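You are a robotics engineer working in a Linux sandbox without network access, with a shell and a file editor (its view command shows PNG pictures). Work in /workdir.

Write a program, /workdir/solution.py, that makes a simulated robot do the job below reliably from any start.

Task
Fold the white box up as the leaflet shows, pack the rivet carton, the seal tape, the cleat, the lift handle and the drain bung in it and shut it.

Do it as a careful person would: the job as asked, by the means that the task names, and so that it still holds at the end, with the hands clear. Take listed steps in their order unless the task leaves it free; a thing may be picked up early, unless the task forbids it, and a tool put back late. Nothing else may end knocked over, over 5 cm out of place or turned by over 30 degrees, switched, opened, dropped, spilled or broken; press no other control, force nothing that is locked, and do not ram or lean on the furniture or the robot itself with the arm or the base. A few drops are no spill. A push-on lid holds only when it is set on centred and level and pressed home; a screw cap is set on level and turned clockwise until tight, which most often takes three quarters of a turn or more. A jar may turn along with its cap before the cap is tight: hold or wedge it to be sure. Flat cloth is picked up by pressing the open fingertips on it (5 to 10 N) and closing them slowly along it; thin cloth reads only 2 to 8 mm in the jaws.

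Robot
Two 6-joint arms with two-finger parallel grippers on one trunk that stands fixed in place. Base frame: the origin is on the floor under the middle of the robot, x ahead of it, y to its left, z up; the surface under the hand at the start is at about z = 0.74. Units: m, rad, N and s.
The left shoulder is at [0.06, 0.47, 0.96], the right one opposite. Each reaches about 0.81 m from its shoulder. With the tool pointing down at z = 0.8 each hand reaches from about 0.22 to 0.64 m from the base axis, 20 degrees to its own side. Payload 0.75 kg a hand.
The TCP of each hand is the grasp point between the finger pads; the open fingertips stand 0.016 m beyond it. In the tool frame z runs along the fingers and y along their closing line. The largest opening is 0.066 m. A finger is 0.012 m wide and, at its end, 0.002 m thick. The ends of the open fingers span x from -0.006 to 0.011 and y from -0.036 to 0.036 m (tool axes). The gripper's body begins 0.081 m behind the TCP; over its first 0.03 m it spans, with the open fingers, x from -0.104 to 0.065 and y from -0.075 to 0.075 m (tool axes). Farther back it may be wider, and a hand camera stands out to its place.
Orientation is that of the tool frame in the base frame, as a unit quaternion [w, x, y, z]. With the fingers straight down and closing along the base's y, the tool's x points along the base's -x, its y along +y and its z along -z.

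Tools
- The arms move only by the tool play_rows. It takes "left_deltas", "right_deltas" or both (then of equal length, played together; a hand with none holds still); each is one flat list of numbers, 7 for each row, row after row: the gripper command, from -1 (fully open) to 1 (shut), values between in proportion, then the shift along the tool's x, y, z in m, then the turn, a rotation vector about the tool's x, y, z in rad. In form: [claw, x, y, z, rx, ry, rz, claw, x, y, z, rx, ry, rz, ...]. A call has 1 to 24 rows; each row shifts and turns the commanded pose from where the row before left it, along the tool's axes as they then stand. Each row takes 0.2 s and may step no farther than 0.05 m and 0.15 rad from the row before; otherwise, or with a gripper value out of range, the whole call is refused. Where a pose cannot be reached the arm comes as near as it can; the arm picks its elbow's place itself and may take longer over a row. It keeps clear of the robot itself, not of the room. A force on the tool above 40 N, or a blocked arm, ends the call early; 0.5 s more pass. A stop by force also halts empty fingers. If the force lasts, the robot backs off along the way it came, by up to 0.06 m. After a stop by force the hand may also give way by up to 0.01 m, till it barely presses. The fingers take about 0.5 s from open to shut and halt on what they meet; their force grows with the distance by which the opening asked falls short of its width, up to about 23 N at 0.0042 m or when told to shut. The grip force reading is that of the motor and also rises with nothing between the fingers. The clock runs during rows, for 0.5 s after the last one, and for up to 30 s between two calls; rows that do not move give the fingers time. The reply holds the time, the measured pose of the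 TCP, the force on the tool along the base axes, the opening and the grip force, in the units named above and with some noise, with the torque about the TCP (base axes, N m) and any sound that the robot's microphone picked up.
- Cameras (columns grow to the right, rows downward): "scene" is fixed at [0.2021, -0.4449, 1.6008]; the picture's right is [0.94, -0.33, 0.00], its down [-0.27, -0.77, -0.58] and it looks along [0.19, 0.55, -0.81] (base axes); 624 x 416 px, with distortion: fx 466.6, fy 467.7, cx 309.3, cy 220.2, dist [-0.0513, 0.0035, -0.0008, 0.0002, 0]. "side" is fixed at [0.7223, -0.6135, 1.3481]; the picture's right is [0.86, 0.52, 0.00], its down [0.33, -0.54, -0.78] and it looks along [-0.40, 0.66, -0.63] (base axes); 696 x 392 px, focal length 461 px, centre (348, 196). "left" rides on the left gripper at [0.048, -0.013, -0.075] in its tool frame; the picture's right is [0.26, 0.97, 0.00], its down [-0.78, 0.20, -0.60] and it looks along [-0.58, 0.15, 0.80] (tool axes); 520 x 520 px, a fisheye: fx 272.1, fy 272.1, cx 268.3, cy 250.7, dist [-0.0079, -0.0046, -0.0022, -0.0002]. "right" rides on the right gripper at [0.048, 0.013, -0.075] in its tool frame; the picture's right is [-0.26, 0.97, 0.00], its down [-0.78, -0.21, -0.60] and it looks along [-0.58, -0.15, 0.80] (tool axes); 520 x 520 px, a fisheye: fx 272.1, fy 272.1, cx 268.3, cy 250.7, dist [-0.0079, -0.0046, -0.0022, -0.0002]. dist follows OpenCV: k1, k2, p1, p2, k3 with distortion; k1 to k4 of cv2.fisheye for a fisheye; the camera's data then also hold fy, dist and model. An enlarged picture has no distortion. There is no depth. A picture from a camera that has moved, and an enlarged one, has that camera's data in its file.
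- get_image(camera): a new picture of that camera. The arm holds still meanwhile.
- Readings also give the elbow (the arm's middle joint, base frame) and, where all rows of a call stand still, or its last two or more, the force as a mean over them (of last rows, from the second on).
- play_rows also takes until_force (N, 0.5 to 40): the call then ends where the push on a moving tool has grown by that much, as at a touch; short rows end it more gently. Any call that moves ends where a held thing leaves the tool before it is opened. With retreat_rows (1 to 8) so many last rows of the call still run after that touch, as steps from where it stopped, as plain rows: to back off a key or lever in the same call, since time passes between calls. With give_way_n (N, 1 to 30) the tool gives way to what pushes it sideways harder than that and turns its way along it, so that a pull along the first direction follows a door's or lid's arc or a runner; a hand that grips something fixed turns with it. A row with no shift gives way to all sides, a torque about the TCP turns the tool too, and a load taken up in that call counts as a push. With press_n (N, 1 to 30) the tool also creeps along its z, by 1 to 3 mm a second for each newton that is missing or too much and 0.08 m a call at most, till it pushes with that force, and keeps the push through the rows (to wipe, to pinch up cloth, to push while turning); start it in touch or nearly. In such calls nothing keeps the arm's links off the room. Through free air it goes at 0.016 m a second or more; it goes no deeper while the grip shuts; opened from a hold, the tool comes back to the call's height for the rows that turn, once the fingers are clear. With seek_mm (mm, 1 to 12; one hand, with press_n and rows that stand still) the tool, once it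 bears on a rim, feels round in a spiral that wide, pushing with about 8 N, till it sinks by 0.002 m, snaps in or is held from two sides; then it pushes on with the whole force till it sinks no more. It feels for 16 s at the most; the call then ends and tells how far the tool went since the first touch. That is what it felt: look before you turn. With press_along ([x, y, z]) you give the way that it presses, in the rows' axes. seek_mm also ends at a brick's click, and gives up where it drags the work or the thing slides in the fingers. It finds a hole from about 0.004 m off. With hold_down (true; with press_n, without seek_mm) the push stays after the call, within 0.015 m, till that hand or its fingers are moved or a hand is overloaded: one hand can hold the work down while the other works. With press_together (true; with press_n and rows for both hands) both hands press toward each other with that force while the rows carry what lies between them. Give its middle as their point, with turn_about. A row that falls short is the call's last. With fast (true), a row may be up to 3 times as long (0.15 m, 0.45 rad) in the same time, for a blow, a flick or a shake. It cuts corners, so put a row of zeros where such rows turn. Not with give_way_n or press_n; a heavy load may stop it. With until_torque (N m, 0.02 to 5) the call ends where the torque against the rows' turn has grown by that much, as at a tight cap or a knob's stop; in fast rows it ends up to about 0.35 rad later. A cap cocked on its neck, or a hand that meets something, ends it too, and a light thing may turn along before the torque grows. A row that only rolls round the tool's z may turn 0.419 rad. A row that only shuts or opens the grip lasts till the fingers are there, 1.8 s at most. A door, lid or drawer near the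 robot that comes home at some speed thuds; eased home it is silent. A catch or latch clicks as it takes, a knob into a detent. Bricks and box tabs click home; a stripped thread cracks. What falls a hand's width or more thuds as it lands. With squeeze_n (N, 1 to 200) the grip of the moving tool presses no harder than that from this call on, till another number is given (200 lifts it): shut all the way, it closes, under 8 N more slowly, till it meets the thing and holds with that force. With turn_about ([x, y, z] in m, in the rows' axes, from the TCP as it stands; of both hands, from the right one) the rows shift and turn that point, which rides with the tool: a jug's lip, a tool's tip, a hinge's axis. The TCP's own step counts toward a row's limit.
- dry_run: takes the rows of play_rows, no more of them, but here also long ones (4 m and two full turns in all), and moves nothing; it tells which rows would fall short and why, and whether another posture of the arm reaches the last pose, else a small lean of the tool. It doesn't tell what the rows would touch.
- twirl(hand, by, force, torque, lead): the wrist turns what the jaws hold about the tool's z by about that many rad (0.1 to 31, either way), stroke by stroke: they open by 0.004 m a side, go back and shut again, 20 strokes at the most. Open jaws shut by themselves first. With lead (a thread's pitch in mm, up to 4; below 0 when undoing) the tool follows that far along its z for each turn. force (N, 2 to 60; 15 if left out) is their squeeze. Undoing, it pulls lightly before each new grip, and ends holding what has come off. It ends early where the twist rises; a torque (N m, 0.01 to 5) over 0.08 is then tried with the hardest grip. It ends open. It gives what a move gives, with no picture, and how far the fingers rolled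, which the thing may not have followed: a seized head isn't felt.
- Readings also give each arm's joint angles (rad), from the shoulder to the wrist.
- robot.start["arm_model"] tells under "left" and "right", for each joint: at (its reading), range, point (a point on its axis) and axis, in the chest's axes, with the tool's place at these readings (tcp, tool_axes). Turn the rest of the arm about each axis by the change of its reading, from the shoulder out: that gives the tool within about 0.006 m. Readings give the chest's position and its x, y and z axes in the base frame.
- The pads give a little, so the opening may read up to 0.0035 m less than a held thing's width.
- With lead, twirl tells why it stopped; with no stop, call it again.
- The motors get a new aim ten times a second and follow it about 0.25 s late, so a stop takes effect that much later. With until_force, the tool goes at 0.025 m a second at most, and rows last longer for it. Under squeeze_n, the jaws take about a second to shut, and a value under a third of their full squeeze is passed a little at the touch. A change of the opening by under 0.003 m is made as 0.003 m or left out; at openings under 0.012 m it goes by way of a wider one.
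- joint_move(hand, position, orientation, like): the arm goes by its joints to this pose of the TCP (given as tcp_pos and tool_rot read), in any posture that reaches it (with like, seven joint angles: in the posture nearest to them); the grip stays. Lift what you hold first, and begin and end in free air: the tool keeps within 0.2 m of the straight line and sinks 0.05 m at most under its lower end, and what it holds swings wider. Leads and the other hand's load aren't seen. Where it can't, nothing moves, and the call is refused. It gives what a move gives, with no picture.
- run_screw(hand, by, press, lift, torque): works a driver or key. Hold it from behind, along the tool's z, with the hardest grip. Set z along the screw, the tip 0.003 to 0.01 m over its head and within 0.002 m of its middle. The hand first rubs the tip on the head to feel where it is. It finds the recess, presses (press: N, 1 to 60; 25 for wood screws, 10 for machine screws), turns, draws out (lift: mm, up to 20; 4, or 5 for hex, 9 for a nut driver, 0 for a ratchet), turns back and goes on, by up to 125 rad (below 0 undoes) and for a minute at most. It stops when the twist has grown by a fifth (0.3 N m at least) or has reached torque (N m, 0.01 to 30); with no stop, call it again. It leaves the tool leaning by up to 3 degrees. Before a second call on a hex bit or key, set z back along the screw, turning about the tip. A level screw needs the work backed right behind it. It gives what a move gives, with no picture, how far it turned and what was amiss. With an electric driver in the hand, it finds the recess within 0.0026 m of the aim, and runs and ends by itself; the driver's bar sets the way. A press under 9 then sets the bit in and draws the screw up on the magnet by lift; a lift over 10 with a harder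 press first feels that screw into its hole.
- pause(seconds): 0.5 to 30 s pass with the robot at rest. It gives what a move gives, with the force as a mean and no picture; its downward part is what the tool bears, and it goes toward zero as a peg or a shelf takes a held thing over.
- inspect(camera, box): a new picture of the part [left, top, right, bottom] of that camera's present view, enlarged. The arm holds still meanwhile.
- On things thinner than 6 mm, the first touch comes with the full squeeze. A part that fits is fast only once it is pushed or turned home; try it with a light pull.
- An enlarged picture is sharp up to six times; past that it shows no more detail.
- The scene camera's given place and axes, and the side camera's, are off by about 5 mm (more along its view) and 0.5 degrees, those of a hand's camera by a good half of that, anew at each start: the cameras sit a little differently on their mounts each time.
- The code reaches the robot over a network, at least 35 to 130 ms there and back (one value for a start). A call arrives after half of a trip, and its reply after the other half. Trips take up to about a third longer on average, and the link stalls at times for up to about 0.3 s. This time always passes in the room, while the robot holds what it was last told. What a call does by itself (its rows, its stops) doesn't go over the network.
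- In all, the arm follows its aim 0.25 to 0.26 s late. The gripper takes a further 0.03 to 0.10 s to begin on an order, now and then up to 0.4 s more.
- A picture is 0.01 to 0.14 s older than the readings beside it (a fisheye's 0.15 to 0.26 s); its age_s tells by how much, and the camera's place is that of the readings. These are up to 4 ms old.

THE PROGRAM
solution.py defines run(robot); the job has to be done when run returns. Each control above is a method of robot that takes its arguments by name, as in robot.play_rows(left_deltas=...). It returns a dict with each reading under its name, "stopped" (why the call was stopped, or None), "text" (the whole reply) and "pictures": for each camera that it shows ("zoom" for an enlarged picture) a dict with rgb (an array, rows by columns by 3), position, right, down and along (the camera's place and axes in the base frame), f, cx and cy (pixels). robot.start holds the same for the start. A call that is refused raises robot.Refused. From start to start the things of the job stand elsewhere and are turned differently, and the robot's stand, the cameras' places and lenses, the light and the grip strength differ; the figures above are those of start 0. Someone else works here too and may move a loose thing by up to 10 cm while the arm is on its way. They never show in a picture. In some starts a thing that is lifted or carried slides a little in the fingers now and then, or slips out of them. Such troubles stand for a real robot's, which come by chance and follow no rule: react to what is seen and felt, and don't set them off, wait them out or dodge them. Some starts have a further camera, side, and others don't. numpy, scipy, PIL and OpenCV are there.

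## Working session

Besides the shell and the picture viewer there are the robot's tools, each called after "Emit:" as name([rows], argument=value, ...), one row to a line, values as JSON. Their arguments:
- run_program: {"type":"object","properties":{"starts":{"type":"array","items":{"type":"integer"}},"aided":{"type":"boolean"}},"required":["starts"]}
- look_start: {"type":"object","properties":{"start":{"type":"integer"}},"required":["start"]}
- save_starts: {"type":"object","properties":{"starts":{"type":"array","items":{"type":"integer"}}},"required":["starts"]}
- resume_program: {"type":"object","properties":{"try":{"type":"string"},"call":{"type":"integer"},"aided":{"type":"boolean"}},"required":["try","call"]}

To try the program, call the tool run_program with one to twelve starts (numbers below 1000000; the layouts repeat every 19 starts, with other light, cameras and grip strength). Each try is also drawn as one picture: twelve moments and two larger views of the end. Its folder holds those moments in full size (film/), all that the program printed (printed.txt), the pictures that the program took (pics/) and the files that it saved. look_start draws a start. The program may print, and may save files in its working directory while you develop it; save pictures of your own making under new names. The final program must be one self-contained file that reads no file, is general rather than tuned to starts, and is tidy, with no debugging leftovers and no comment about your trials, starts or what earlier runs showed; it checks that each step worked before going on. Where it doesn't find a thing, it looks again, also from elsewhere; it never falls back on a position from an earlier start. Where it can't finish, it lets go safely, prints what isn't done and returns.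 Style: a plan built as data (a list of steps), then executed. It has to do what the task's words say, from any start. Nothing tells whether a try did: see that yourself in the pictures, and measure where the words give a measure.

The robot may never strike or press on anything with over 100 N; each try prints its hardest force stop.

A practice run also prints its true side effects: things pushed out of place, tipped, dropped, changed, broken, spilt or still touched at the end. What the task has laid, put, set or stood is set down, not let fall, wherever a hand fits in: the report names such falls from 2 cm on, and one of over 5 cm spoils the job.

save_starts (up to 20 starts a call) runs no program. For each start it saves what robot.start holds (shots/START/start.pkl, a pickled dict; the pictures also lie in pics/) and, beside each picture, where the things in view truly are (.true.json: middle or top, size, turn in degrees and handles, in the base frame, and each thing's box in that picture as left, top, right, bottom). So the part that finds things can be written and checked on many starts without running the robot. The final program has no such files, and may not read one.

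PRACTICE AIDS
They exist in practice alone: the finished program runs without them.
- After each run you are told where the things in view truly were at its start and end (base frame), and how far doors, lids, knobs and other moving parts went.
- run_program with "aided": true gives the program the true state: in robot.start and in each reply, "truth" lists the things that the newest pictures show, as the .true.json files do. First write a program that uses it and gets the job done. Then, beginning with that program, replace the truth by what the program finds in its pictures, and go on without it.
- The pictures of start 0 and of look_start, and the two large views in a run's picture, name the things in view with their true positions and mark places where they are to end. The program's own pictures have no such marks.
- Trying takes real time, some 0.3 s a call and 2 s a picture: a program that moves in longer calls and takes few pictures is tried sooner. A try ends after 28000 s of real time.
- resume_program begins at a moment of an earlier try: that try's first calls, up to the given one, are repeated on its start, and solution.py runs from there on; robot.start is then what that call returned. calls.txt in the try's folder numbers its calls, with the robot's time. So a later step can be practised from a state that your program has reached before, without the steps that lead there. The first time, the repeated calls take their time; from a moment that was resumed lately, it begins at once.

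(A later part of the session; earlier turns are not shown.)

```bash
cd /workdir && for r in 113 115 116 117 118 119 120 121; do echo "== $r"; grep -v "seen\|place\|fingers\|thing\|!! call" runs/${r}_start333/out.txt | cut -c1-230 | head -30; done; grep -n "BOARD\s*=\|^TABLE" dev/*.py | head; sed -n 1,60p dev/vision.py | cut -c1-170
```

```text
== 113
== snap 78 notch t=131.8
78 notch | l [ 127.  -129.4    0.6] e[-0.3  0.1  0.6] F[ 0.8 -3.9 -0.7] g50.0
     grip 0.0 rot [ 0.1  0.1 -0.5]
    pic 79 off[-1  3]0
    pic 80 off[-1  3]0
81 shut | l [ 124.6 -127.5    0.6] e[2.6 3.  0.6] F[ 5.5 -6.6 -0.2] g34.8
     grip 21.1 rot [0.2 0.2 0.3]
    pic 82 off[-9 -1]4
    pic 83 off[-9 -1]4
84 5 | l [ 121.3 -126.8    1.3] e[-2.   3.7 -0.5] F[ 4.7 -5.2  3.2] g34.3
     grip 20.0 rot [0.6 1.  0.6]
    pic 85 off[-13  -2]5 far=3
    pic 86 off[-13  -2]5
87 12 | l [ 118.7 -125.7    3.1] e[-4.3  4.8 -1.4] F[ 5.2 -4.1 10.2] g34.3
     grip 19.8 rot [0.2 2.1 1.2]
    pic 88 off[-18  -3]6 far=9
    pic 89 off[-18  -3]6
== snap 89 end t=136.0
== 115
80 12 | l [ 119.1 -125.3    3.2] e[-3.9  5.2 -1.3] F[ 5.7 -5.3 10.4] g34.3
     grip 20.6 rot [0.5 2.  1.1]
    pic 81 off[-17  -3]6 far=9
83 19 | l [ 118.4 -125.5    5.5] e[-4.1  5.  -1.7] F[ 5.8 -3.4 11.1] g34.0
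     grip 20.0 rot [0.1 1.9 1.5]
    pic 84 off[-22   3]9 far=-1
86 26 | l [ 117.1 -125.     5. ] e[-4.5  5.5 -4.7] F[ 0.  -1.   3.2] g27.3
     grip 0.1 rot [0.5 7.3 1.3]
    pic 87 off[-22   3]9
89 33 | l [ 115.6 -125.1    6.7] e[-4.9  5.4 -5.4] F[ 2.7 -1.4 16.3] g25.7
     grip 0.0 rot [-0.5  5.   1.7]
    pic 90 off[-22   3]9
92 40 | l [ 114.6 -125.2    8.9] e[-4.5  5.3 -5.4] F[ 0.8  4.3 21.4] g24.8
     grip 0.0 rot [-0.2  3.3  1.4]
    pic 93 off[-22   3]9
95 47 | l [ 113.6 -125.4   10.5] e[-3.8  5.1 -5.9] F[ 0.6  4.4 22. ] g24.3
     grip 0.0 rot [-0.5  2.7  1.2]
    pic 96 off[-22   3]9
== snap 97 end t=140.2
== 116
85 down | l [128.9 -56.4   1.7] e[-0.1 -1.4  0.1] F[-3.   3.9 21.6] g60.8
     grip 0.1 rot [ 0.3  0.1 -0.2]
    pic 86 off[-2  5]0
88 shut | l [128.6 -54.8   1.4] e[ 3.5  0.2 -0.1] F[ 8.7 -6.   8.9] g45.9
     grip 1.8 rot [-0.1 -0.   0. ]
    pic 89 off[-2  5]0
91 12 | l [124.7 -52.7   5.6] e[ 0.1  2.3 -0.8] F[ 5.6 -4.7  9.4] g40.5
     grip 0.1 rot [0.5 1.1 1.3]
    pic 92 off[-5  4]1
94 24 | l [123.4 -52.9  10. ] e[ 0.4  2.1 -1.1] F[ 5.  -3.1  9.4] g40.2
     grip 0.0 rot [-0.1  1.1  1.4]
    pic 95 off[-6  4]1
97 36 | l [120.7 -52.9  13.4] e[ 0.2  2.1 -2. ] F[ 1.3  2.8 23.1] g38.9
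     grip 0.1 rot [-0.4  1.3  1.2]
    pic 98 off[-6  4]1
100 48 | l [118.  -53.4  16.6] e[ 0.8  1.6 -2.4] F[ 1.2  3.2 25. ] g37.8
     grip 0.0 rot [-0.4  1.8  0.9]
    pic 101 off[-6  4]1
== snap 102 end t=146.1
== 117
80 shut | l [ 129.1 -126.5    0.4] e[7.2 4.  1.1] F[ 5.6 -5.8  7.8] g34.3
     grip 21.9 rot [-0.1 -0.5  0. ]
    pic 81 off[-4 -1]4
83 12 | l [ 120.8 -124.4    3.1] e[-2.3  6.1 -1.4] F[ 6.7 -4.3 10.4] g34.0
     grip 20.6 rot [0.5 2.2 1.1]
    pic 84 off[-17  -3]6 far=9
86 19 | l [ 120.1 -124.3    5.4] e[-2.4  6.2 -1.8] F[ 4.7 -3.8 11.9] g33.5
     grip 19.3 rot [0.3 2.  1.6]
    pic 87 off[-19  -3]7 far=14
89 26 | l [ 118.3 -124.     6.5] e[-3.4  6.5 -3.2] F[ 0.1 -0.3  5. ] g28.1
     grip 0.1 rot [0.2 1.6 1.6]
    pic 90 off[-20  -2]9 far=2
92 33 | l [ 118.  -123.8    7.9] e[-2.6  6.7 -4.2] F[ 0.6 -0.1  2.7] g27.5
     grip 0.0 rot [-0.3  4.   2.1]
    pic 93 off[-20  -2]9
95 47 | l [ 116.5 -124.5   10.3] e[-0.9  6.  -6. ] F[ 1.7  3.9 21.9] g24.8
     grip 0.0 rot [-0.4  2.7  1.7]
    pic 96 off[-19  -1]9
== snap 97 end t=141.1
== 118
81 48 | l [ 110.4 -126.4   10.9] e[-6.7  4.1 -5.8] F[-0.2  9.1 24.4] g24.3
     grip 0.0 rot [-0.3  2.4  0.9]
    pic 82 off[-26  -6]10 far=7
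== snap 83 end t=136.9
== 119
82 pin | l [ 127.3 -129.2    0.6] e[-0.   0.3  0.6] F[ 0.2 -3.5  0.6] g50.0 | r [ -47.2 -171.5    3.7] e[ 2.8 -3.5 -0.9] F[-5.8 -3.1 18.7] g0.0
84 shut | l [ 128.5 -128.4    0.2] e[6.5 2.1 0.6] F[ 6.5 -7.3  3.4] g35.9
     grip 18.6 rot [-0.2 -0.3 -0.1]
    pic 85 off[3 5]0
87 36 | l [ 120.  -123.6    8.3] e[ 0.   6.9 -4.8] F[1.1 1.  4.4] g27.0
     grip 0.0 rot [-0.2  4.2  1.8]
    pic 88 off[-4  7]2
== snap 89 end t=143.7
== 120
TRIAL 1 {'tilt': 0, 'shut': 5} g34.3>34.0 hand 10.0 side [9.6, 9.6, 9.6] off[-20  -6]7 fa F[ 5.4 -5.3  9.7]
TRIAL 1 {} g34.6>33.8 hand 10.2 side [9.8, 9.8, 9.8] off[-16  -4]7 fa F[ 4.9 -4.5  9.5]
TRIAL 1 {'pitch': -5} g34.6>34.0 hand 10.7 side [10.2, 10.5, 10.5] off[-14  -3]7 fa F[ 6.3 -4.1 11.9]
TRIAL 1 {'pitch': 5} g34.0>27.0 hand 10.3 side [9.5, -0.1, -0.1] off[-18  -2]9 F[ 5.  -3.3 10.8]
TRIAL 1 {'squeeze': 12} g35.4>28.1 hand 10.6 side [0.3, 0.3, 0.3] off[-12  -1]6 F[-0.7 -1.   2.1]
TRIAL 1 {'skew': 4} g33.8>33.2 hand 10.3 side [9.6, 9.6, 9.6] off[-10   1]4 fa F[ 5.4 -4.9 11.8]
TRIAL 1 {'skew': -5} g33.8>33.2 hand 10.2 side [9.5, 9.7, 9.7] off[-30 -23]15 f F[ 4.9 -3.7 12. ]
TRIAL 1 {'inward': 0} g34.8>34.0 hand 11.5 side [10.5, 10.6, 10.5] off[-8 -5]6 far= F[ 4.5 -5.3  9.9]
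TRIAL 1 {'inward': 14, 'down': 24} g34.6>34.0 hand 8.9 side [8.7, 8.7, 8.7] off[-25  -6]8 fa F[ 6.8 -4.6 17.7]
TRIAL 1 {'back': 8} g34.3>33.8 hand 10.3 side [8.6, 8.7, 8.6] off[-20 -11]7 fa F[ 4.2 -1.7  9.2]
TRIAL 1 {'v': -126} g34.8>34.3 hand 10.4 side [9.9, 9.9, 9.9] off[-16  -5]6 fa F[ 5.3 -4.7 10.6]
TRIAL 1 {} g34.8>33.8 hand 10.2 side [9.4, 9.5, 9.5] off[-18  -6]7 fa F[ 4.5 -5.1  9.9]
TRIAL -1 {'tilt': 0, 'shut': 5} g34.6>34.3 hand 10.7 side [10.6, 10.7, 10.6] off[ 12 -10]-6 n F[-7.7  6.9 21.6]
TRIAL -1 {} g34.6>33.8 hand 10.7 side [10.5, 10.6, 10.6] off[ 10 -11]-6 n F[-7.6  3.5 18.5]
== snap 621 end t=802.4
== 121
TRIAL 1 {'tilt': 0, 'shut': 5} g34.8>34.6 hand 10.4 side [(200, 20.0, 9.6), (4, 4.9, 9.4)] off[-19  -4]6 fa F[ 6.4 -2.6  8. ]
TRIAL 1 {} g34.8>34.3 hand 10.5 side [(200, 18.7, 9.5), (4, 4.3, 9.5)] off[-17  -6]8 fa F[ 5.6 -3.1 10.5]
TRIAL 1 {'pitch': -4} g34.3>34.0 hand 10.7 side [(200, 19.8, 9.9), (4, 5.0, 9.4)] off[-18  -3]8 fa F[ 5.5 -1.9 10.9]
TRIAL 1 {'pitch': -8} g34.8>34.3 hand 11.2 side [(200, 19.1, 10.7), (4, 4.3, 10.7)] off[-13  -2]7 fa F[ 6.2 -2.8 11.4]
TRIAL 1 {'pitch': -14} g34.8>29.7 hand 11.2 side [(200, 19.0, 10.3), (10, 11.4, 9.5)] off[-15  -3]8 F[1.1 0.9 4.1]
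TRIAL 1 {'skew': 4} g33.8>33.8 hand 10.5 side [(200, 20.4, 9.9), (4, 4.8, 9.9)] off[-9  2]4 far= F[ 6.9 -3.4 10.9]
TRIAL 1 {'inward': 0} g34.8>28.4 hand 11.5 side [(200, 20.0, 10.4), (6, 6.4, 10.3)] off[-9 -4]7 F[ 1.  -1.1  3.7]
TRIAL 1 {'inward': 14, 'down': 26, 'top': 13} g34.8>34.3 hand 10.3 side [(200, 19.6, 9.7), (4, 4.1, 9.7)] off[-22  -6]8 fa F[10.3 -4.4 20. ]
TRIAL 1 {'inward': 4, 'down': 26} g34.8>34.3 hand 10.8 side [(200, 19.7, 10.1), (4, 4.4, 10.2)] off[-13  -5]7 fa F[ 7.4 -5.1 16.2]
TRIAL 1 {'v': -126} g34.8>34.6 hand 10.5 side [(200, 19.1, 9.6), (4, 4.3, 9.8)] off[-18  -6]7 fa F[ 6.6 -1.5 11.1]
TRIAL 1 {'v': -126, 'pitch': -4, 'skew': 3} g34.6>34.3 hand 10.6 side [(200, 20.8, 10.3), (4, 4.6, 9.8)] off[-11   2]4 fa F[ 6.5 -3.1 12.4]
TRIAL 1 {'tilt': -3} g34.0>33.5 hand 10.5 side [(200, 18.1, 9.4), (4, 4.1, 9.2)] off[-18  -4]8 fa F[ 5.5  0.  11.1]
TRIAL -1 {'tilt': 0, 'shut': 5} g34.6>34.8 hand 11.0 side [(200, 20.6, 10.4), (4, 4.7, 10.5)] off[11 -9]-6 nea F[-5.8  7.4 21. ]
TRIAL -1 {'pitch': -4} g35.1>34.6 hand 10.9 side [(200, 19.9, 10.7), (4, 4.7, 10.7)] off[ 8 -7]-5 nea F[-7.1  5.8 21.3]
== snap 752 end t=812.5
dev/vision.py:4:TABLE, BOARD = 0.74, 0.003


# ---------------------------------------------------------------- the box and how it is seen
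TABLE, BOARD = 0.74, 0.003
UP = np.array([0.0, 0.0, 1.0])


def box_panels():
    """Each panel: parent, a point of its crease, the way out from it, outline (mm), cut edges."""
    def both(half):
        return half + [(-u, v) for u, v in half[::-1]]

    tabs = [(99.2, -132.5), (95.8, -179.7), (73.5, -179.7), (71.5, -182.7), (40.5, -182.7), (38.5, -179.7)]
    out = {
        "base": (None, (0, 0), (1, 0), both([(101.5, -76.5), (101.5, 76.5)]), []),
        "front": ("base", (0, -76.5), (0, -1), both([(103, -76.5), (103, -125.6)]), [0, 2]),
        "top": ("front", (0, -125.6), (0, -1), both([(99.2, -125.6), (99.2, -132.5)]), [0, 2]),
        "inner": ("top", (0, -132.5), (0, -1), both(tabs), range(11)),
        "back": ("base", (0, 76.5), (0, 1), both([(101.8, 76.5), (101.8, 125.6)]), [0, 2]),
        "lid": ("back", (0, 125.6), (0, 1), both([(96.5, 125.6), (96.5, 268.5)]), []),
        "flap": ("lid", (0, 268.5), (0, 1), both([(92.7, 268.5), (81, 310)]), [0, 1, 2]),
    }
    for s, name in ((-1, "near"), (1, "far")):
        def at(points):
            return [(s * u, v) for u, v in points]
        out[name] = ("base", (s * 101.5, 0), (s, 0), at([(101.5, -74), (151, -74), (151, 74), (101.5, 74)]), [1])
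        out[name + " front ear"] = (name, (s * 127, -73), (0, -1), at(
            [(105.2, -73), (105.2, -133.5), (139, -133.5), (149.2, -113.5), (149.2, -73)]), range(4))
        out[name + " back ear"] = (name, (s * 127, 73), (0, 1), at(
            [(105, 73), (105, 129.6), (139, 129.6), (149.2, 109.6), (149.2, 73)]), range(4))
        out[name + " wing"] = ("lid", (s * 96.5, 197), (s, 0), at(
            [(96.5, 132), (104.5, 133.5), (113.5, 138.5), (122, 148.5), (130, 160), (138.5, 177), (138.5, 246.5),
             (96.5, 263)]), range(7))
    return out


PANELS = box_panels()
NAMES = list(PANELS)
INDEX = {name: k for k, name in enumerate(NAMES)}
OUTLINES = [np.array(PANELS[name][3], float) / 1000 for name in NAMES]


def cut_edges(step=0.004):
    """Points along the cut edges of the flat blank: panel, place, outward normal."""
    rows = []
    slots = [np.array([(37.7, -72.7), (37.7, -68), (74.5, -68), (74.5, -72.7)]) * [s, 1] / 1000 for s in (-1, 1)]
    shapes = [(k, OUTLINES[k], PANELS[name][4], 1) for k, name in enumerate(NAMES)]
    for k, poly, cuts, out in shapes + [(0, slot, [1, 3], -1) for slot in slots]:
        nxt = np.roll(poly, -1, 0)
        turn = out * np.sign(np.sum(poly[:, 0] * nxt[:, 1] - poly[:, 1] * nxt[:, 0]))
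        for e in cuts:
            d = nxt[e] - poly[e]
            count = int(np.linalg.norm(d) / step)
            rows += [[k, *(poly[e] + d * (j + 0.5) / count), 0, *(turn * unit([d[1], -d[0]])), 0] for j in range(count)]
    rows = np.array(rows)
    return rows[:, 0].astype(int), rows[:, 1:4], rows[:, 4:7]


def carried_by():
    """[i, k] tells whether the crease of panel k moves panel i."""
```

```bash
cd /workdir && cp /tmp/dev_ctx16/moves.py dev/moves.py && sed -i 's/ear_roll(box, s, \[5\], 12)/ear_roll(box, s, [5], 8)/' dev/job.py && cat > dev/x7.py <<'E'
def trial(self, s, v=93, shut=8, down=17, inward=7, tilt=0, top=48, camera=90, pics=False, u0=101):
    rig, name = self.rig, SIDES[s]
    def P(u=105.2, gap=44, force=5):
        return at(self.box, (s * (u + gap / 2), v, 0 if force else 8), -UP, camera, gap, -force * UP)
    def R(a, d, i): return swung(self.box, name, P(), a).but(gap=0.034, push=rz(self.box.yaw) @ [-i * s, 0, -d])
    print(why(left=[P(), R(25, 5, 0), R(48, 5, 0)]))
    self.park("right")
    self.go("left", P(u0, 54, 0), 0.01)
    self.watch("left")
    rig.move(left=P(u0, 54, 0)); rig.settle('left', 0.001, tries=3)
    rig.move(speed=0.03, left=swung(self.box, name, P(u0, 54, shut), tilt)); show('down', 'left')
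    if pics: peek(r=0, cams=['left'])
    for g in (50.5, 47, 43.5, 40, 34):
        rig.move(left=rig.goal['left'].but(gap=g / 1000)); show(f'{g} {rig.reply["left_gripper_force"]}', 'left')
    if pics: peek(r=0, cams=['left'])
    if rig.gap('left') > 0.038:
        rig.move(speed=0.06, left=[R(5, (shut + down) / 2, inward / 2), R(10, down, inward)]); show('10', 'left'); peek(r=0, cams=['left'])
    rig.move(left=[R(0, 5, 0), R(0, 0, 0).but(gap=0.050)])
    self.lift('left'); self.watch('left', shift=0.045)
def experiment(self):
    self.lift('left')
    for s, kw in VARIANTS:
        print('TRIAL', s, kw)
        try: trial(self, s, **kw)
        except Trouble as e:
            print('TRIAL', s, kw, e); self.stand_back(); self.find_box([])
VARIANTS = [(1, k) for k in (dict(pics=True), dict(shut=16), dict(shut=16, tilt=2), dict(v=-95, shut=16))]
E
python3 dev/mk.py x7 113_start333 78
```

```text
(no output)
```

Emit:
resume_program(try="113_start333", call=78, aided=true)

```text
start 333: the program ran to its end; ended at 253 s after 82 calls; force stops 1, the hardest at 45 N; side effects: none; picture: runs/123_start333/film.png
truly, at the start (base frame, m): white box middle [0.361, 0.203, 0.741], turned 33.0 degrees; rivet carton middle [0.633, -0.126, 0.75], turned 114.0 degrees; white box inside top [0.36, 0.205, 0.743], turned 33.0 degrees; seal tape middle [0.407, -0.085, 0.749], turned -85.0 degrees; cleat middle [0.513, -0.008, 0.749], turned 67.0 degrees; lift handle middle [0.262, -0.1, 0.75], turned -104.0 degrees; drain bung middle [0.391, -0.158, 0.75], turned -30.0 degrees; white box left side middle [0.255, 0.135, 0.741], turned to 0.0 degrees (shut 90.0, open 0.0); white box front wall middle [0.416, 0.118, 0.741], turned to -0.0 degrees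 (shut 90.0, open 0.0); white box back wall middle [0.306, 0.288, 0.741], turned to -0.0 degrees (shut 90.0, open 0.0); white box left front ear middle [0.31, 0.049, 0.741], turned to -0.0 degrees (shut 90.0, open 0.0); white box left back ear middle [0.2, 0.22, 0.741], turned to 0.0 degrees (shut 90.0, open 0.0); lamp rocker middle [0.37, -0.33, 0.759], turned -87.0 degrees; white box wall top middle [0.431, 0.095, 0.741], turned to -0.0 degrees (shut 90.0, open 0.0); white box inner wall middle [0.445, 0.071, 0.741], turned to -0.0 degrees (shut 90.0, open 0.0); white box right side middle [0.467, 0.271, 0.741], turned to 0.0 degrees (shut 90.0, open 0.0)
truly, at the end (base frame, m): white box middle [0.313, 0.216, 0.742], turned 27.0 degrees; rivet carton middle [0.633, -0.126, 0.75], turned 114.0 degrees; white box inside top [0.312, 0.217, 0.743], turned 27.0 degrees; seal tape middle [0.407, -0.085, 0.749], turned -85.0 degrees; cleat middle [0.513, -0.008, 0.749], turned 67.0 degrees; lift handle middle [0.262, -0.1, 0.75], turned -104.0 degrees; drain bung middle [0.391, -0.158, 0.75], turned -30.0 degrees; white box right front ear middle [0.472, 0.182, 0.742], turned to 0.0 degrees (shut 90.0, open 0.0); white box right side middle [0.425, 0.274, 0.742], turned to 0.0 degrees (shut 90.0, open 0.0); white box front wall middle [0.359, 0.126, 0.741], turned to -0.0 degrees (shut 90.0, open 0.0); white box wall top middle [0.372, 0.101, 0.742], turned to 0.2 degrees (shut 90.0, open 0.0); white box inner wall middle [0.384, 0.077, 0.742], turned to 0.0 degrees (shut 90.0, open 0.0); white box right back ear middle [0.379, 0.363, 0.742], turned to 0.0 degrees (shut 90.0, open 0.0); white box back wall middle [0.266, 0.306, 0.741], turned to -0.0 degrees (shut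 90.0, open 0.0); white box left front ear middle [0.247, 0.067, 0.742], turned to 0.0 degrees (shut 90.0, open 0.0); leaflet middle [0.745, 0.221, 0.873], turned -91.0 degrees
truly, parts that move: white box left side turns from 90 (shut) to 0 (open) degrees: 0 at the start, 0 to 0 on the way, 0 at the end; white box front wall turns from 90 (shut) to 0 (open) degrees: -0 at the start, -0 to -0 on the way, -0 at the end; white box back wall turns from 90 (shut) to 0 (open) degrees: -0 at the start, -0 to 0.1 on the way, -0 at the end; white box left front ear turns from 90 (shut) to 0 (open) degrees: -0 at the start, -0 to -0 on the way, 0 at the end; white box left back ear turns from 90 (shut) to 0 (open) degrees: 0 at the start, 0 to 0 on the way, 0 at the end; white box wall top turns from 90 (shut) to 0 (open) degrees: -0 at the start, -0 to 0.2 on the way, 0.2 at the end; white box inner wall turns from 90 (shut) to 0 (open) degrees: -0 at the start, -0 to -0 on the way, 0 at the end; white box right side turns from 90 (shut) to 0 (open) degrees: 0 at the start, 0 to 9.2 on the way, 0 at the end
```

```bash
cd /workdir && cp /tmp/solution_109.py solution.py; cat runs/123*/out.txt | cut -c1-200
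```

```text
TRIAL 1 {'pics': True}
12 left joints@1
    seen 83 757/824 off[-1  1]0
86 down | l [126.8  94.9   2.4] e[-1.2  1.9  2.4] F[-1.   1.4 19.9] g54.3
    pic 87 off[-1  1]0
88 50.5 2.1 | l [125.6  94.8   2.3] e[-2.4  1.8  2.3] F[-2.4  2.5 21.9] g51.0
89 47 3.9 | l [124.5  94.9   2.3] e[-3.5  1.9  2.3] F[-2.3  2.2 22.9] g48.9
90 43.5 10.8 | l [124.5  94.8   2.3] e[-3.5  1.8  2.3] F[-2.6  2.4 22.9] g48.6
91 40 13.0 | l [125.6  94.4   2.3] e[-2.4  1.4  2.3] F[-1.2  1.5 21.6] g45.6
92 34 10.7 | l [126.9  94.4   2.6] e[-1.1  1.4  2.6] F[-1.7  2.2 18.9] g39.2
    pic 93 off[-2  1]0
94 10 | l [124.5  95.4   6.8] e[-2.5  2.4  2.3] F[ 6.5 -2.7 13.9] g38.9
    pic 95 off[-1 -2]2 far=9
    seen 100 760/820 off[-1  2]0 far=0
TRIAL 1 {'shut': 16}
13 left joints@1
    seen 104 748/820 off[-1  2]0
106 down | l [125.5  95.    2.4] e[-2.5  2.   2.4] F[-0.2  3.1 29.3] g54.5
107 50.5 1.7 | l [123.7  94.8   2.2] e[-4.3  1.8  2.2] F[-1.8  4.  31.7] g51.3
108 47 8.2 | l [123.3  94.7   2.1] e[-4.7  1.7  2.1] F[-2.7  3.8 34.4] g50.5
109 43.5 21.2 | l [123.3  94.7   2.2] e[-4.7  1.7  2.2] F[-1.7  3.1 34. ] g50.2
110 40 20.9 | l [123.4  94.6   2.2] e[-4.6  1.6  2.2] F[-1.   3.2 33.7] g50.2
111 34 20.8 | l [123.5  94.6   2.2] e[-4.5  1.6  2.2] F[-0.9  3.3 33.7] g50.0
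112 10 | l [122.1  96.2   5.5] e[-5.   3.2  1.1] F[ 4.6 -3.4 14.4] g32.7
    pic 113 off[ 0 -1]1
    seen 118 761/819 off[-1  2]0
TRIAL 1 {'shut': 16, 'tilt': 2}
14 left joints@1
    seen 122 738/810 off[-1  2]0
124 down | l [126.2  95.2   2.8] e[-1.9  2.2  1.9] F[-1.2  1.4 33.5] g54.5
125 50.5 1.6 | l [124.6  95.    2.9] e[-3.5  2.   2. ] F[-2.3  2.6 33.9] g51.3
126 47 2.8 | l [123.3  95.2   2.9] e[-4.8  2.2  2. ] F[-3.5  2.2 34.7] g48.6
127 43.5 2.9 | l [121.5  94.7   3. ] e[-6.5  1.7  2.1] F[-4.3  2.7 36.2] g44.8
  !! call 128 ['stopped in row 1 (left hand): the force on the tool passed its limit at 45 N (the readings are from after the stop); the commanded pose is now the measured one'] stopped in row 1 (left
TRIAL 1 {'shut': 16, 'tilt': 2} stopped in row 1 (left hand): the force on the tool passed its limit at 45 N (the readings are from after the stop); the commanded pose is now the measured one
    seen 138 1236/1346 off[-1  2]-0
TRIAL 1 {'v': -95, 'shut': 16}
21 left joints@0
    seen 143 722/763 off[-2  1]-0
148 down | l [126.3 -92.7   2.6] e[-1.7  2.3  2.6] F[ 1.5  1.6 22.3] g54.0
149 50.5 0.5 | l [124.9 -92.8   2.3] e[-3.1  2.2  2.3] F[-1.9  3.9 23.3] g50.5
150 47 4.0 | l [124.3 -92.8   2.3] e[-3.7  2.2  2.3] F[-1.7  4.3 24. ] g49.1
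151 43.5 12.8 | l [123.9 -92.8   2.4] e[-4.1  2.2  2.4] F[-1.1  3.7 23.7] g48.9
152 40 21.5 | l [124.  -92.9   2.4] e[-4.   2.1  2.4] F[-0.7  3.3 23.8] g48.6
153 34 20.8 | l [124.1 -93.    2.4] e[-3.9  2.   2.4] F[-0.6  3.4 23.9] g48.3
154 10 | l [120.3 -92.9   5.5] e[-6.8  2.1  1. ] F[ 3.8 -3.7 13.7] g33.2
    pic 155 off[-1  1]1
    seen 160 763/811 off[-1  2]-0
== snap 160 end t=252.2
```

```bash
cd /workdir && python3 - <<'E'
import cv2,numpy as np
ims=[cv2.resize(cv2.imread(f'runs/123_start333/p{n:03d}_left.jpg')[130:330,140:400],None,fx=2.6,fy=2.6,interpolation=cv2.INTER_CUBIC) for n in (87,93,95)]
cv2.imwrite('pics/a.png',np.hstack(ims))
E
```

```text
(no output)
```

View /workdir/pics/a.png

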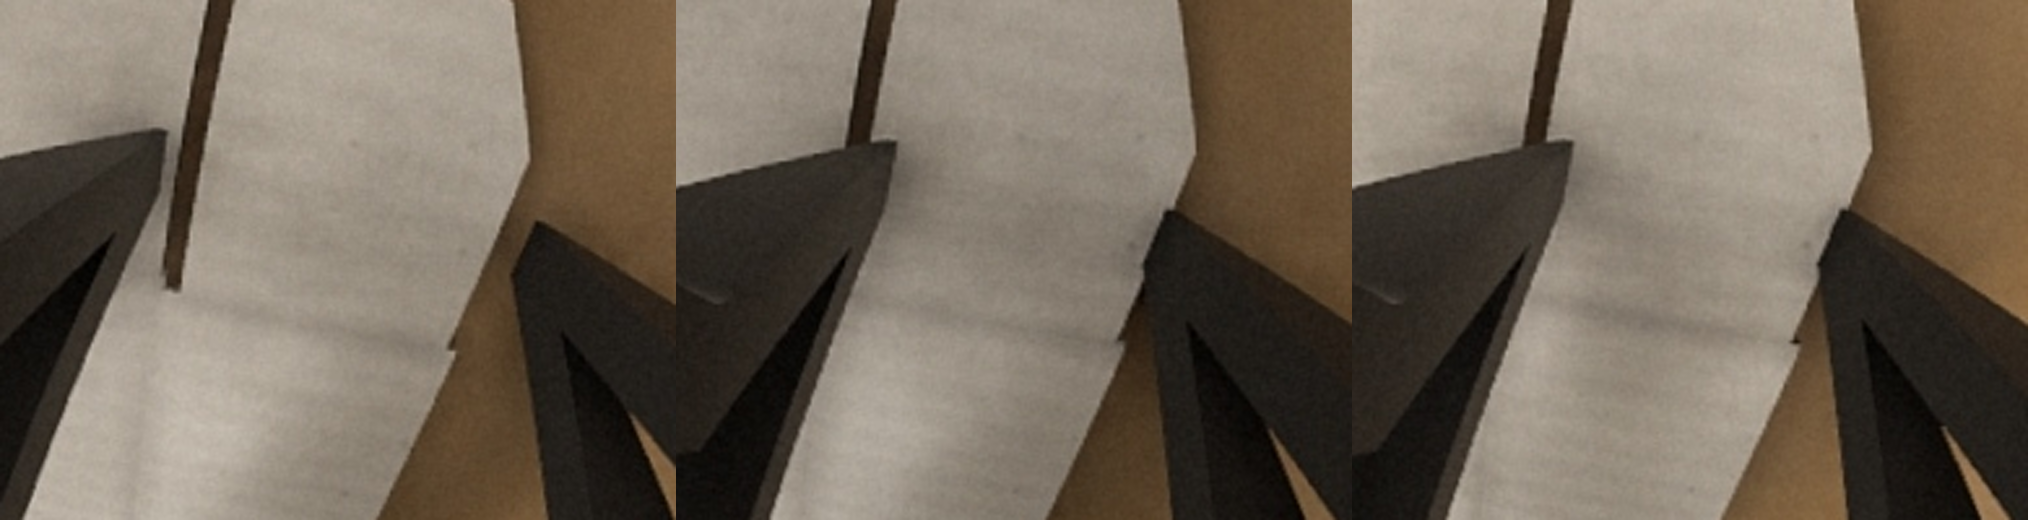

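```bash
cd /workdir && cat > dev/x7.py <<'E'
def trial(self, s, v=-55, shut=16, down=26, inward=8, tilt=-3, squeeze=10, camera=90, angles=(10, 20, 32, 46), u0=101):
    rig, name = self.rig, SIDES[s]
    def P(gap=50, d=0, i=0, a=0, z=3):
        g = at(self.box, (s * 126, v, z), -UP, camera, gap)
        return swung(self.box, name, g, a + tilt).but(push=rz(self.box.yaw) @ [-i * s, 0, -d])
    print(why(left=[P(), P(a=25), P(a=48)]))
    self.park("right")
    self.go("left", P(60, z=10), 0.01)
    self.watch("left")
    rig.move(left=P(60, z=10)); rig.settle('left', 0.001, tries=3)
    def S(tag): show(f'{tag} {rig.reply["left_gripper_force"]}', 'left')
    rig.move(speed=0.03, left=P(60, 3)); S('down')
    rig.move(left=P(50, 3)); S('near')
    rig.move(left=P(50, shut, inward / 2)); S('press')
    rig.move(rest=3, squeeze=squeeze, left=P(36, shut, inward / 2)); S('shut'); peek(r=0, cams=['left'])
    for a in angles:
        rig.move(speed=0.06, squeeze=squeeze, left=P(36, down, inward, a)); S(a); peek(r=0, cams=['left'])
        if true_angle('right side' if s > 0 else 'left side') < 2: break
    rig.move(left=[P(36, 5, 0, 25), P(58, 0, 0, 22)])
    self.lift('left'); self.watch('left', shift=0.045, loose={name: (0, 40)})
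def experiment(self):
    self.lift('left')
    for s, kw in VARIANTS:
        if self.box[SIDES[s]] > 1: continue
        print('TRIAL', s, kw)
        try: trial(self, s, **kw)
        except Trouble as e:
            print('TRIAL', s, kw, e); self.stand_back(); self.find_box([])
VARIANTS = [(1, k) for k in (dict(), dict(squeeze=7), dict(squeeze=13))]
E
python3 dev/mk.py x7 113_start333 78
```

```text
(no output)
```

Emit:
resume_program(try="113_start333", call=78, aided=true)

```text
start 333: the program ran to its end; ended at 202 s after 66 calls; force stops 0; side effects: none; picture: runs/124_start333/film.png
truly, at the start (base frame, m): white box middle [0.361, 0.203, 0.741], turned 33.0 degrees; rivet carton middle [0.633, -0.126, 0.75], turned 114.0 degrees; white box inside top [0.36, 0.205, 0.743], turned 33.0 degrees; seal tape middle [0.407, -0.085, 0.749], turned -85.0 degrees; cleat middle [0.513, -0.008, 0.749], turned 67.0 degrees; lift handle middle [0.262, -0.1, 0.75], turned -104.0 degrees; drain bung middle [0.391, -0.158, 0.75], turned -30.0 degrees; white box left side middle [0.255, 0.135, 0.741], turned to 0.0 degrees (shut 90.0, open 0.0); white box front wall middle [0.416, 0.118, 0.741], turned to -0.0 degrees (shut 90.0, open 0.0); white box back wall middle [0.306, 0.288, 0.741], turned to -0.0 degrees (shut 90.0, open 0.0); white box left front ear middle [0.31, 0.049, 0.741], turned to -0.0 degrees (shut 90.0, open 0.0); white box left back ear middle [0.2, 0.22, 0.741], turned to 0.0 degrees (shut 90.0, open 0.0); lamp rocker middle [0.37, -0.33, 0.759], turned -87.0 degrees; white box wall top middle [0.431, 0.095, 0.741], turned to -0.0 degrees (shut 90.0, open 0.0); white box inner wall middle [0.445, 0.071, 0.741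], turned to -0.0 degrees (shut 90.0, open 0.0); white box right side middle [0.467, 0.271, 0.741], turned to 0.0 degrees (shut 90.0, open 0.0)
truly, at the end (base frame, m): white box middle [0.289, 0.208, 0.742], turned 29.0 degrees; rivet carton middle [0.633, -0.126, 0.75], turned 114.0 degrees; white box inside top [0.288, 0.21, 0.743], turned 29.0 degrees; seal tape middle [0.407, -0.085, 0.749], turned -85.0 degrees; cleat middle [0.513, -0.008, 0.749], turned 67.0 degrees; lift handle middle [0.262, -0.1, 0.75], turned -104.0 degrees; drain bung middle [0.391, -0.158, 0.75], turned -30.0 degrees; white box right front ear middle [0.449, 0.18, 0.742], turned to 0.2 degrees (shut 90.0, open 0.0); white box right side middle [0.399, 0.27, 0.742], turned to 1.2 degrees (shut 90.0, open 0.0); white box front wall middle [0.338, 0.12, 0.742], turned to 0.0 degrees (shut 90.0, open 0.0); white box wall top middle [0.352, 0.096, 0.742], turned to -0.0 degrees (shut 90.0, open 0.0); white box inner wall middle [0.365, 0.072, 0.742], turned to 0.0 degrees (shut 90.0, open 0.0); white box right back ear middle [0.35, 0.358, 0.742], turned to 0.0 degrees (shut 90.0, open 0.0); white box back wall middle [0.239, 0.297, 0.741], turned to -0.0 degrees (shut 90.0, open 0.0); white box left front ear middle [0.229, 0.057, 0.742], turned to 0.0 degrees (shut 90.0, open 0.0); white box right lid wing middle [0.292, 0.44, 0.742], turned to 0.0 degrees (shut 90.0, open 0.0)
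truly, parts that move: white box left side turns from 90 (shut) to 0 (open) degrees: 0 at the start, 0 to 0 on the way, 0 at the end; white box front wall turns from 90 (shut) to 0 (open) degrees: -0 at the start, -0 to -0 on the way, 0 at the end; white box back wall turns from 90 (shut) to 0 (open) degrees: -0 at the start, -0 to -0 on the way, -0 at the end; white box left front ear turns from 90 (shut) to 0 (open) degrees: -0 at the start, -0 to -0 on the way, 0 at the end; white box left back ear turns from 90 (shut) to 0 (open) degrees: 0 at the start, 0 to 0 on the way, 0 at the end; white box wall top turns from 90 (shut) to 0 (open) degrees: -0 at the start, -0 to -0 on the way, -0 at the end; white box inner wall turns from 90 (shut) to 0 (open) degrees: -0 at the start, -0 to -0 on the way, 0 at the end; white box right side turns from 90 (shut) to 0 (open) degrees: 0 at the start, 0 to 17.3 on the way, 1.2 at the end
```

```bash
cd /workdir && cp /tmp/solution_109.py solution.py; cat runs/124*/out.txt | cut -c1-200
```

```text
TRIAL 1 {}
25 left joints@0
    seen 83 739/794 off[-1  2]0
85 down 0.1 | l [126.1 -53.1   1.7] e[ 0.   1.9 -0. ] F[-2.   1.7  5.4] g60.2
86 near 0.9 | l [127.2 -52.7   1.6] e[ 1.1  2.3 -0.1] F[-0.7  2.   5.4] g50.5
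87 press 1.4 | l [127.3 -52.6   1.4] e[ 1.3  2.4 -0.3] F[ 2.6 -0.7 18.2] g50.5
88 shut 10.5 | l [127.7 -52.4   1.4] e[ 1.7  2.6 -0.3] F[ 3.8 -0.8 17.1] g46.2
    pic 89 off[0 1]0
90 10 10.2 | l [121.9 -47.9   5.4] e[-3.7  7.1 -0.6] F[ 7.9 -4.7 16.3] g44.6
    pic 91 off[-9  2]2 far=8
92 20 0.1 | l [118.3 -48.4   8. ] e[-6.2  6.6 -2.1] F[ 5.2 -2.1 19.8] g38.3
    pic 93 off[-9  1]2 far=-0
    seen 98 727/775 far~-0 off[-1  1]0 far=0
TRIAL 1 {'squeeze': 7}
27 left joints@0
    seen 102 748/787 off[-1  2]0
107 down 0.1 | l [126.5 -53.8   2. ] e[0.4 1.2 0.3] F[-0.   0.7  3.5] g61.0
108 near 0.1 | l [127.  -53.7   1.5] e[ 1.   1.3 -0.2] F[ 0.1 -0.1  3.3] g50.0
109 press 0.0 | l [126.9 -53.7   1.3] e[ 0.8  1.3 -0.4] F[ 4.9 -3.8 16.7] g50.5
110 shut 6.6 | l [127.8 -53.3   1.3] e[ 1.8  1.7 -0.4] F[ 3.9 -2.7 15.1] g45.9
    pic 111 off[-1  2]0
112 10 5.3 | l [122.6 -49.4   5.1] e[-3.   5.6 -0.8] F[ 7.4 -6.6 17.3] g45.6
    pic 113 off[-8  2]2 far=8
114 20 5.5 | l [121.7 -49.3   9.3] e[-2.8  5.7 -0.8] F[ 5.6 -3.6 18.6] g45.6
    pic 115 off[-8  2]2 far=17
116 32 0.0 | l [114.7 -50.   10.7] e[-7.5  5.  -4. ] F[ 0.7  1.3 22.4] g33.5
    pic 117 off[-8  2]2 far=0
    seen 122 718/766 far~1 off[-1  2]0 far=1
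TRIAL 1 {'squeeze': 13}
28 left joints@0
    seen 126 731/779 off[-1  2]0
131 down 0.1 | l [126.8 -56.4   1.5] e[ 0.7 -1.4 -0.2] F[0.9 0.1 6.8] g58.3
132 near 0.7 | l [125.4 -56.3   1.2] e[-0.7 -1.3 -0.5] F[-0.5  1.5  5. ] g50.5
133 press 0.2 | l [125.3 -56.3   1.2] e[-0.7 -1.3 -0.5] F[ 4.3 -1.7 15.1] g50.5
134 shut 12.6 | l [126.2 -55.9   1.4] e[ 0.1 -0.9 -0.4] F[ 2.7 -1.2 16. ] g45.6
    pic 135 off[-2  3]0
136 10 11.3 | l [120.6 -51.4   5.2] e[-5.1  3.6 -0.7] F[ 5.6 -5.1 16.8] g42.4
    pic 137 off[-11   1]2 far=8
138 20 0.1 | l [116.9 -51.5   7.7] e[-7.6  3.5 -2.4] F[ 4.1 -3.3 17.5] g35.1
    pic 139 off[-11   1]2 far=0
    seen 144 662/727 far~1 off[-1  2]-0 far=1
== snap 144 end t=202.1
```

```bash
cd /workdir && python3 - <<'E'
s=open('dev/x7.py').read()
s=s.replace("u0=101)","g=43)").replace("P(36,","P(g,").replace("        g = at(self.box, (s * 126, v, z), -UP, camera, gap)\n        return swung(self.box, name, g,","        return swung(self.box, name, at(self.box, (s * 126, v, z), -UP, camera, gap),")
s=s[:s.index('VARIANTS = ')]+"VARIANTS = [(1, k) for k in (dict(squeeze=200, shut=22, down=34), dict(squeeze=7, g=36, shut=22, down=34), dict(squeeze=5, g=36, shut=22, down=34))]\n"
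open('dev/x7.py','w').write(s)
E
python3 dev/mk.py x7 113_start333 78
```

```text
(no output)
```

Emit:
resume_program(try="113_start333", call=78, aided=true)

```text
start 333: the program ran to its end; ended at 150 s after 22 calls; force stops 0; side effects: none; picture: runs/125_start333/film.png
truly, at the start (base frame, m): white box middle [0.361, 0.203, 0.741], turned 33.0 degrees; rivet carton middle [0.633, -0.126, 0.75], turned 114.0 degrees; white box inside top [0.36, 0.205, 0.743], turned 33.0 degrees; seal tape middle [0.407, -0.085, 0.749], turned -85.0 degrees; cleat middle [0.513, -0.008, 0.749], turned 67.0 degrees; lift handle middle [0.262, -0.1, 0.75], turned -104.0 degrees; drain bung middle [0.391, -0.158, 0.75], turned -30.0 degrees; white box left side middle [0.255, 0.135, 0.741], turned to 0.0 degrees (shut 90.0, open 0.0); white box front wall middle [0.416, 0.118, 0.741], turned to -0.0 degrees (shut 90.0, open 0.0); white box back wall middle [0.306, 0.288, 0.741], turned to -0.0 degrees (shut 90.0, open 0.0); white box left front ear middle [0.31, 0.049, 0.741], turned to -0.0 degrees (shut 90.0, open 0.0); white box left back ear middle [0.2, 0.22, 0.741], turned to 0.0 degrees (shut 90.0, open 0.0); lamp rocker middle [0.37, -0.33, 0.759], turned -87.0 degrees; white box wall top middle [0.431, 0.095, 0.741], turned to -0.0 degrees (shut 90.0, open 0.0); white box inner wall middle [0.445, 0.071, 0.741], turned to -0.0 degrees (shut 90.0, open 0.0); white box right side middle [0.467, 0.271, 0.741], turned to 0.0 degrees (shut 90.0, open 0.0)
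truly, at the end (base frame, m): white box middle [0.308, 0.221, 0.742], turned 26.0 degrees; rivet carton middle [0.633, -0.126, 0.75], turned 114.0 degrees; white box inside top [0.307, 0.223, 0.743], turned 26.0 degrees; seal tape middle [0.407, -0.085, 0.749], turned -85.0 degrees; cleat middle [0.513, -0.008, 0.749], turned 67.0 degrees; lift handle middle [0.262, -0.1, 0.75], turned -104.0 degrees; drain bung middle [0.391, -0.158, 0.75], turned -30.0 degrees; white box right front ear middle [0.466, 0.184, 0.742], turned to 0.1 degrees (shut 90.0, open 0.0); white box right side middle [0.421, 0.276, 0.742], turned to 1.9 degrees (shut 90.0, open 0.0); white box front wall middle [0.352, 0.13, 0.742], turned to 0.0 degrees (shut 90.0, open 0.0); white box wall top middle [0.364, 0.105, 0.742], turned to -0.0 degrees (shut 90.0, open 0.0); white box inner wall middle [0.376, 0.08, 0.742], turned to 0.0 degrees (shut 90.0, open 0.0); white box right back ear middle [0.377, 0.367, 0.742], turned to 0.0 degrees (shut 90.0, open 0.0); white box back wall middle [0.264, 0.312, 0.741], turned to -0.0 degrees (shut 90.0, open 0.0); white box left front ear middle [0.239, 0.074, 0.742], turned to 0.0 degrees (shut 90.0, open 0.0); white box left side middle [0.194, 0.166, 0.742], turned to 0.0 degrees (shut 90.0, open 0.0)
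truly, parts that move: white box left side turns from 90 (shut) to 0 (open) degrees: 0 at the start, 0 to 0 on the way, 0 at the end; white box front wall turns from 90 (shut) to 0 (open) degrees: -0 at the start, -0 to -0 on the way, 0 at the end; white box back wall turns from 90 (shut) to 0 (open) degrees: -0 at the start, -0 to -0 on the way, -0 at the end; white box left front ear turns from 90 (shut) to 0 (open) degrees: -0 at the start, -0 to -0 on the way, 0 at the end; white box left back ear turns from 90 (shut) to 0 (open) degrees: 0 at the start, 0 to 0 on the way, 0 at the end; white box wall top turns from 90 (shut) to 0 (open) degrees: -0 at the start, -0 to -0 on the way, -0 at the end; white box inner wall turns from 90 (shut) to 0 (open) degrees: -0 at the start, -0 to -0 on the way, 0 at the end; white box right side turns from 90 (shut) to 0 (open) degrees: 0 at the start, 0 to 17.4 on the way, 1.9 at the end
```

```bash
cd /workdir && cp /tmp/solution_109.py solution.py; cat runs/125*/out.txt | cut -c1-200
```

```text
TRIAL 1 {'squeeze': 200, 'shut': 22, 'down': 34}
25 left joints@0
    seen 83 738/794 off[-1  2]0
85 down 0.0 | l [126.1 -53.3   1.6] e[ 0.1  1.7 -0.1] F[-2.1  2.   6.2] g60.2
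86 near 0.9 | l [127.4 -52.7   1.5] e[ 1.3  2.3 -0.2] F[-0.8  2.1  5.6] g50.5
87 press 1.1 | l [127.6 -52.7   1.3] e[ 1.6  2.3 -0.4] F[ 5.5 -4.2 21.7] g50.5
88 shut 8.2 | l [127.9 -52.5   1.3] e[ 1.8  2.5 -0.4] F[ 4.7 -3.1 20.6] g46.4
    pic 89 off[0 1]0
90 10 5.7 | l [123.1 -48.1   5.2] e[-2.5  6.9 -0.8] F[ 9.8 -6.3 24.2] g45.1
    pic 91 off[-7  2]2 far=8
92 20 5.6 | l [121.9 -48.2   9.3] e[-2.6  6.8 -0.8] F[ 8.1 -3.7 27.6] g45.1
    pic 93 off[-8  1]2 far=17
94 32 0.1 | l [117.7 -48.5  12. ] e[-4.5  6.5 -2.7] F[ 3.5  0.5 32.4] g39.2
    pic 95 off[-8  1]2 far=0
    seen 100 724/775 far~1 off[-1  2]0 far=2
== snap 100 end t=149.9
```

```bash
cd /workdir && python3 - <<'E'
s=open('dev/x7.py').read()
s=s.replace("rig.move(speed=0.06, squeeze=squeeze, left=P(g, down, inward, a))","rig.move(speed=0.06, squeeze=squeeze if a < 19 else 12, left=P(g, down, inward, a))")
s=s[:s.index('VARIANTS = ')]+"VARIANTS = [(1, k) for k in (dict(squeeze=7, g=36, shut=22, down=34, angles=(10, 18, 19, 21, 23, 25, 27, 30, 36, 46)),)]\n"
open('dev/x7.py','w').write(s)
E
python3 dev/mk.py x7 113_start333 78
```

```text
(no output)
```

Emit:
resume_program(try="113_start333", call=78, aided=true)

```text
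start 333: the program ran to its end; ended at 170 s after 38 calls; force stops 1, the hardest at 40 N; side effects: none; picture: runs/126_start333/film.png
truly, at the start (base frame, m): white box middle [0.361, 0.203, 0.741], turned 33.0 degrees; rivet carton middle [0.633, -0.126, 0.75], turned 114.0 degrees; white box inside top [0.36, 0.205, 0.743], turned 33.0 degrees; seal tape middle [0.407, -0.085, 0.749], turned -85.0 degrees; cleat middle [0.513, -0.008, 0.749], turned 67.0 degrees; lift handle middle [0.262, -0.1, 0.75], turned -104.0 degrees; drain bung middle [0.391, -0.158, 0.75], turned -30.0 degrees; white box left side middle [0.255, 0.135, 0.741], turned to 0.0 degrees (shut 90.0, open 0.0); white box front wall middle [0.416, 0.118, 0.741], turned to -0.0 degrees (shut 90.0, open 0.0); white box back wall middle [0.306, 0.288, 0.741], turned to -0.0 degrees (shut 90.0, open 0.0); white box left front ear middle [0.31, 0.049, 0.741], turned to -0.0 degrees (shut 90.0, open 0.0); white box left back ear middle [0.2, 0.22, 0.741], turned to 0.0 degrees (shut 90.0, open 0.0); lamp rocker middle [0.37, -0.33, 0.759], turned -87.0 degrees; white box wall top middle [0.431, 0.095, 0.741], turned to -0.0 degrees (shut 90.0, open 0.0); white box inner wall middle [0.445, 0.071, 0.741], turned to -0.0 degrees (shut 90.0, open 0.0); white box right side middle [0.467, 0.271, 0.741], turned to 0.0 degrees (shut 90.0, open 0.0)
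truly, at the end (base frame, m): white box middle [0.305, 0.224, 0.742], turned 26.0 degrees; rivet carton middle [0.633, -0.126, 0.75], turned 114.0 degrees; white box inside top [0.304, 0.225, 0.743], turned 26.0 degrees; seal tape middle [0.407, -0.085, 0.749], turned -85.0 degrees; cleat middle [0.513, -0.008, 0.749], turned 67.0 degrees; lift handle middle [0.262, -0.1, 0.75], turned -104.0 degrees; drain bung middle [0.391, -0.158, 0.75], turned -30.0 degrees; white box inner wall middle [0.373, 0.082, 0.742], turned to 0.0 degrees (shut 90.0, open 0.0); white box left front ear middle [0.236, 0.077, 0.742], turned to 0.0 degrees (shut 90.0, open 0.0); white box wall top middle [0.361, 0.107, 0.742], turned to -0.0 degrees (shut 90.0, open 0.0); white box front wall middle [0.349, 0.132, 0.742], turned to 0.0 degrees (shut 90.0, open 0.0); white box right back ear middle [0.375, 0.369, 0.746], turned to 0.0 degrees (shut 90.0, open 0.0); white box back wall middle [0.262, 0.315, 0.742], turned to -0.0 degrees (shut 90.0, open 0.0); white box right side middle [0.419, 0.278, 0.746], turned to 9.6 degrees (shut 90.0, open 0.0); white box lid middle [0.22, 0.402, 0.741], turned to 0.0 degrees (shut 90.0, open 0.0); white box right lid wing middle [0.323, 0.454, 0.742], turned to 0.0 degrees (shut 90.0, open 0.0)
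truly, parts that move: white box left side turns from 90 (shut) to 0 (open) degrees: 0 at the start, 0 to 0 on the way, 0 at the end; white box front wall turns from 90 (shut) to 0 (open) degrees: -0 at the start, -0 to -0 on the way, 0 at the end; white box back wall turns from 90 (shut) to 0 (open) degrees: -0 at the start, -0 to -0 on the way, -0 at the end; white box left front ear turns from 90 (shut) to 0 (open) degrees: -0 at the start, -0 to -0 on the way, 0 at the end; white box left back ear turns from 90 (shut) to 0 (open) degrees: 0 at the start, 0 to 0 on the way, 0 at the end; white box wall top turns from 90 (shut) to 0 (open) degrees: -0 at the start, -0 to -0 on the way, -0 at the end; white box inner wall turns from 90 (shut) to 0 (open) degrees: -0 at the start, -0 to -0 on the way, 0 at the end; white box right side turns from 90 (shut) to 0 (open) degrees: 0 at the start, 0 to 27.1 on the way, 9.6 at the end
```

```bash
cd /workdir && cp /tmp/solution_109.py solution.py; cat runs/126*/out.txt | cut -c1-200
```

```text
TRIAL 1 {'squeeze': 7, 'g': 36, 'shut': 22, 'down': 34, 'angles': (10, 18, 19, 21, 23, 25, 27, 30, 36, 46)}
25 left joints@0
    seen 83 739/794 off[-1  2]0
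85 down 0.0 | l [126.1 -53.3   1.6] e[ 0.1  1.7 -0.1] F[-2.1  2.   6.2] g60.2
86 near 0.9 | l [127.4 -52.7   1.5] e[ 1.3  2.3 -0.2] F[-0.8  2.1  5.6] g50.5
87 press 1.2 | l [127.6 -52.7   1.3] e[ 1.6  2.3 -0.4] F[ 5.4 -4.1 21.6] g50.5
88 shut 6.2 | l [128.7 -52.5   1.3] e[ 2.7  2.5 -0.4] F[ 4.3 -2.9 19.9] g47.0
    pic 89 off[0 1]0
90 10 6.3 | l [122.  -48.    4.8] e[-3.7  7.  -1.2] F[ 9.6 -7.  22.9] g46.4
    pic 91 off[-7  3]2 far=8
92 18 6.4 | l [121.2 -47.7   8.2] e[-3.5  7.3 -1.1] F[ 8.4 -4.2 27. ] g46.4
    pic 93 off[-7  2]2 far=16
94 19 10.7 | l [121.  -47.6   8.7] e[-3.7  7.4 -1. ] F[ 7.1 -4.  27.2] g46.4
    pic 95 off[-7  2]2
96 21 10.5 | l [120.5 -47.9   9.6] e[-3.8  7.1 -0.9] F[ 5.6 -3.  28.6] g46.4
    pic 97 off[-8  3]2
98 23 10.9 | l [120.3 -47.8  10.3] e[-3.7  7.2 -1. ] F[ 6.1 -3.9 27.3] g46.2
    pic 99 off[-8  3]2 far=20
100 25 10.5 | l [120.  -48.1  11.2] e[-3.7  6.9 -0.9] F[ 6.4 -3.4 29.9] g46.2
    pic 101 off[-8  3]2
102 27 10.2 | l [119.8 -47.9  11.8] e[-3.5  7.1 -1.1] F[ 5.3 -1.4 31.8] g46.2
    pic 103 off[-8  3]2 far=24
104 30 10.9 | l [119.4 -48.4  13. ] e[-3.2  6.6 -1. ] F[ 3.1  1.5 32.8] g46.2
    pic 105 off[-8  3]2
  !! call 106 ['stopped in row 1 (left hand): the force on the tool passed its limit at 40 N (the readings are from after the stop); the commanded pose is now the measured one'] stopped in row 1 (left
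TRIAL 1 {'squeeze': 7, 'g': 36, 'shut': 22, 'down': 34, 'angles': (10, 18, 19, 21, 23, 25, 27, 30, 36, 46)} stopped in row 1 (left hand): the force on the tool passed its limit at 40 N (the readings a
    seen 116 1211/1308 off[-1  3]1 far=10
== snap 116 end t=169.3
```

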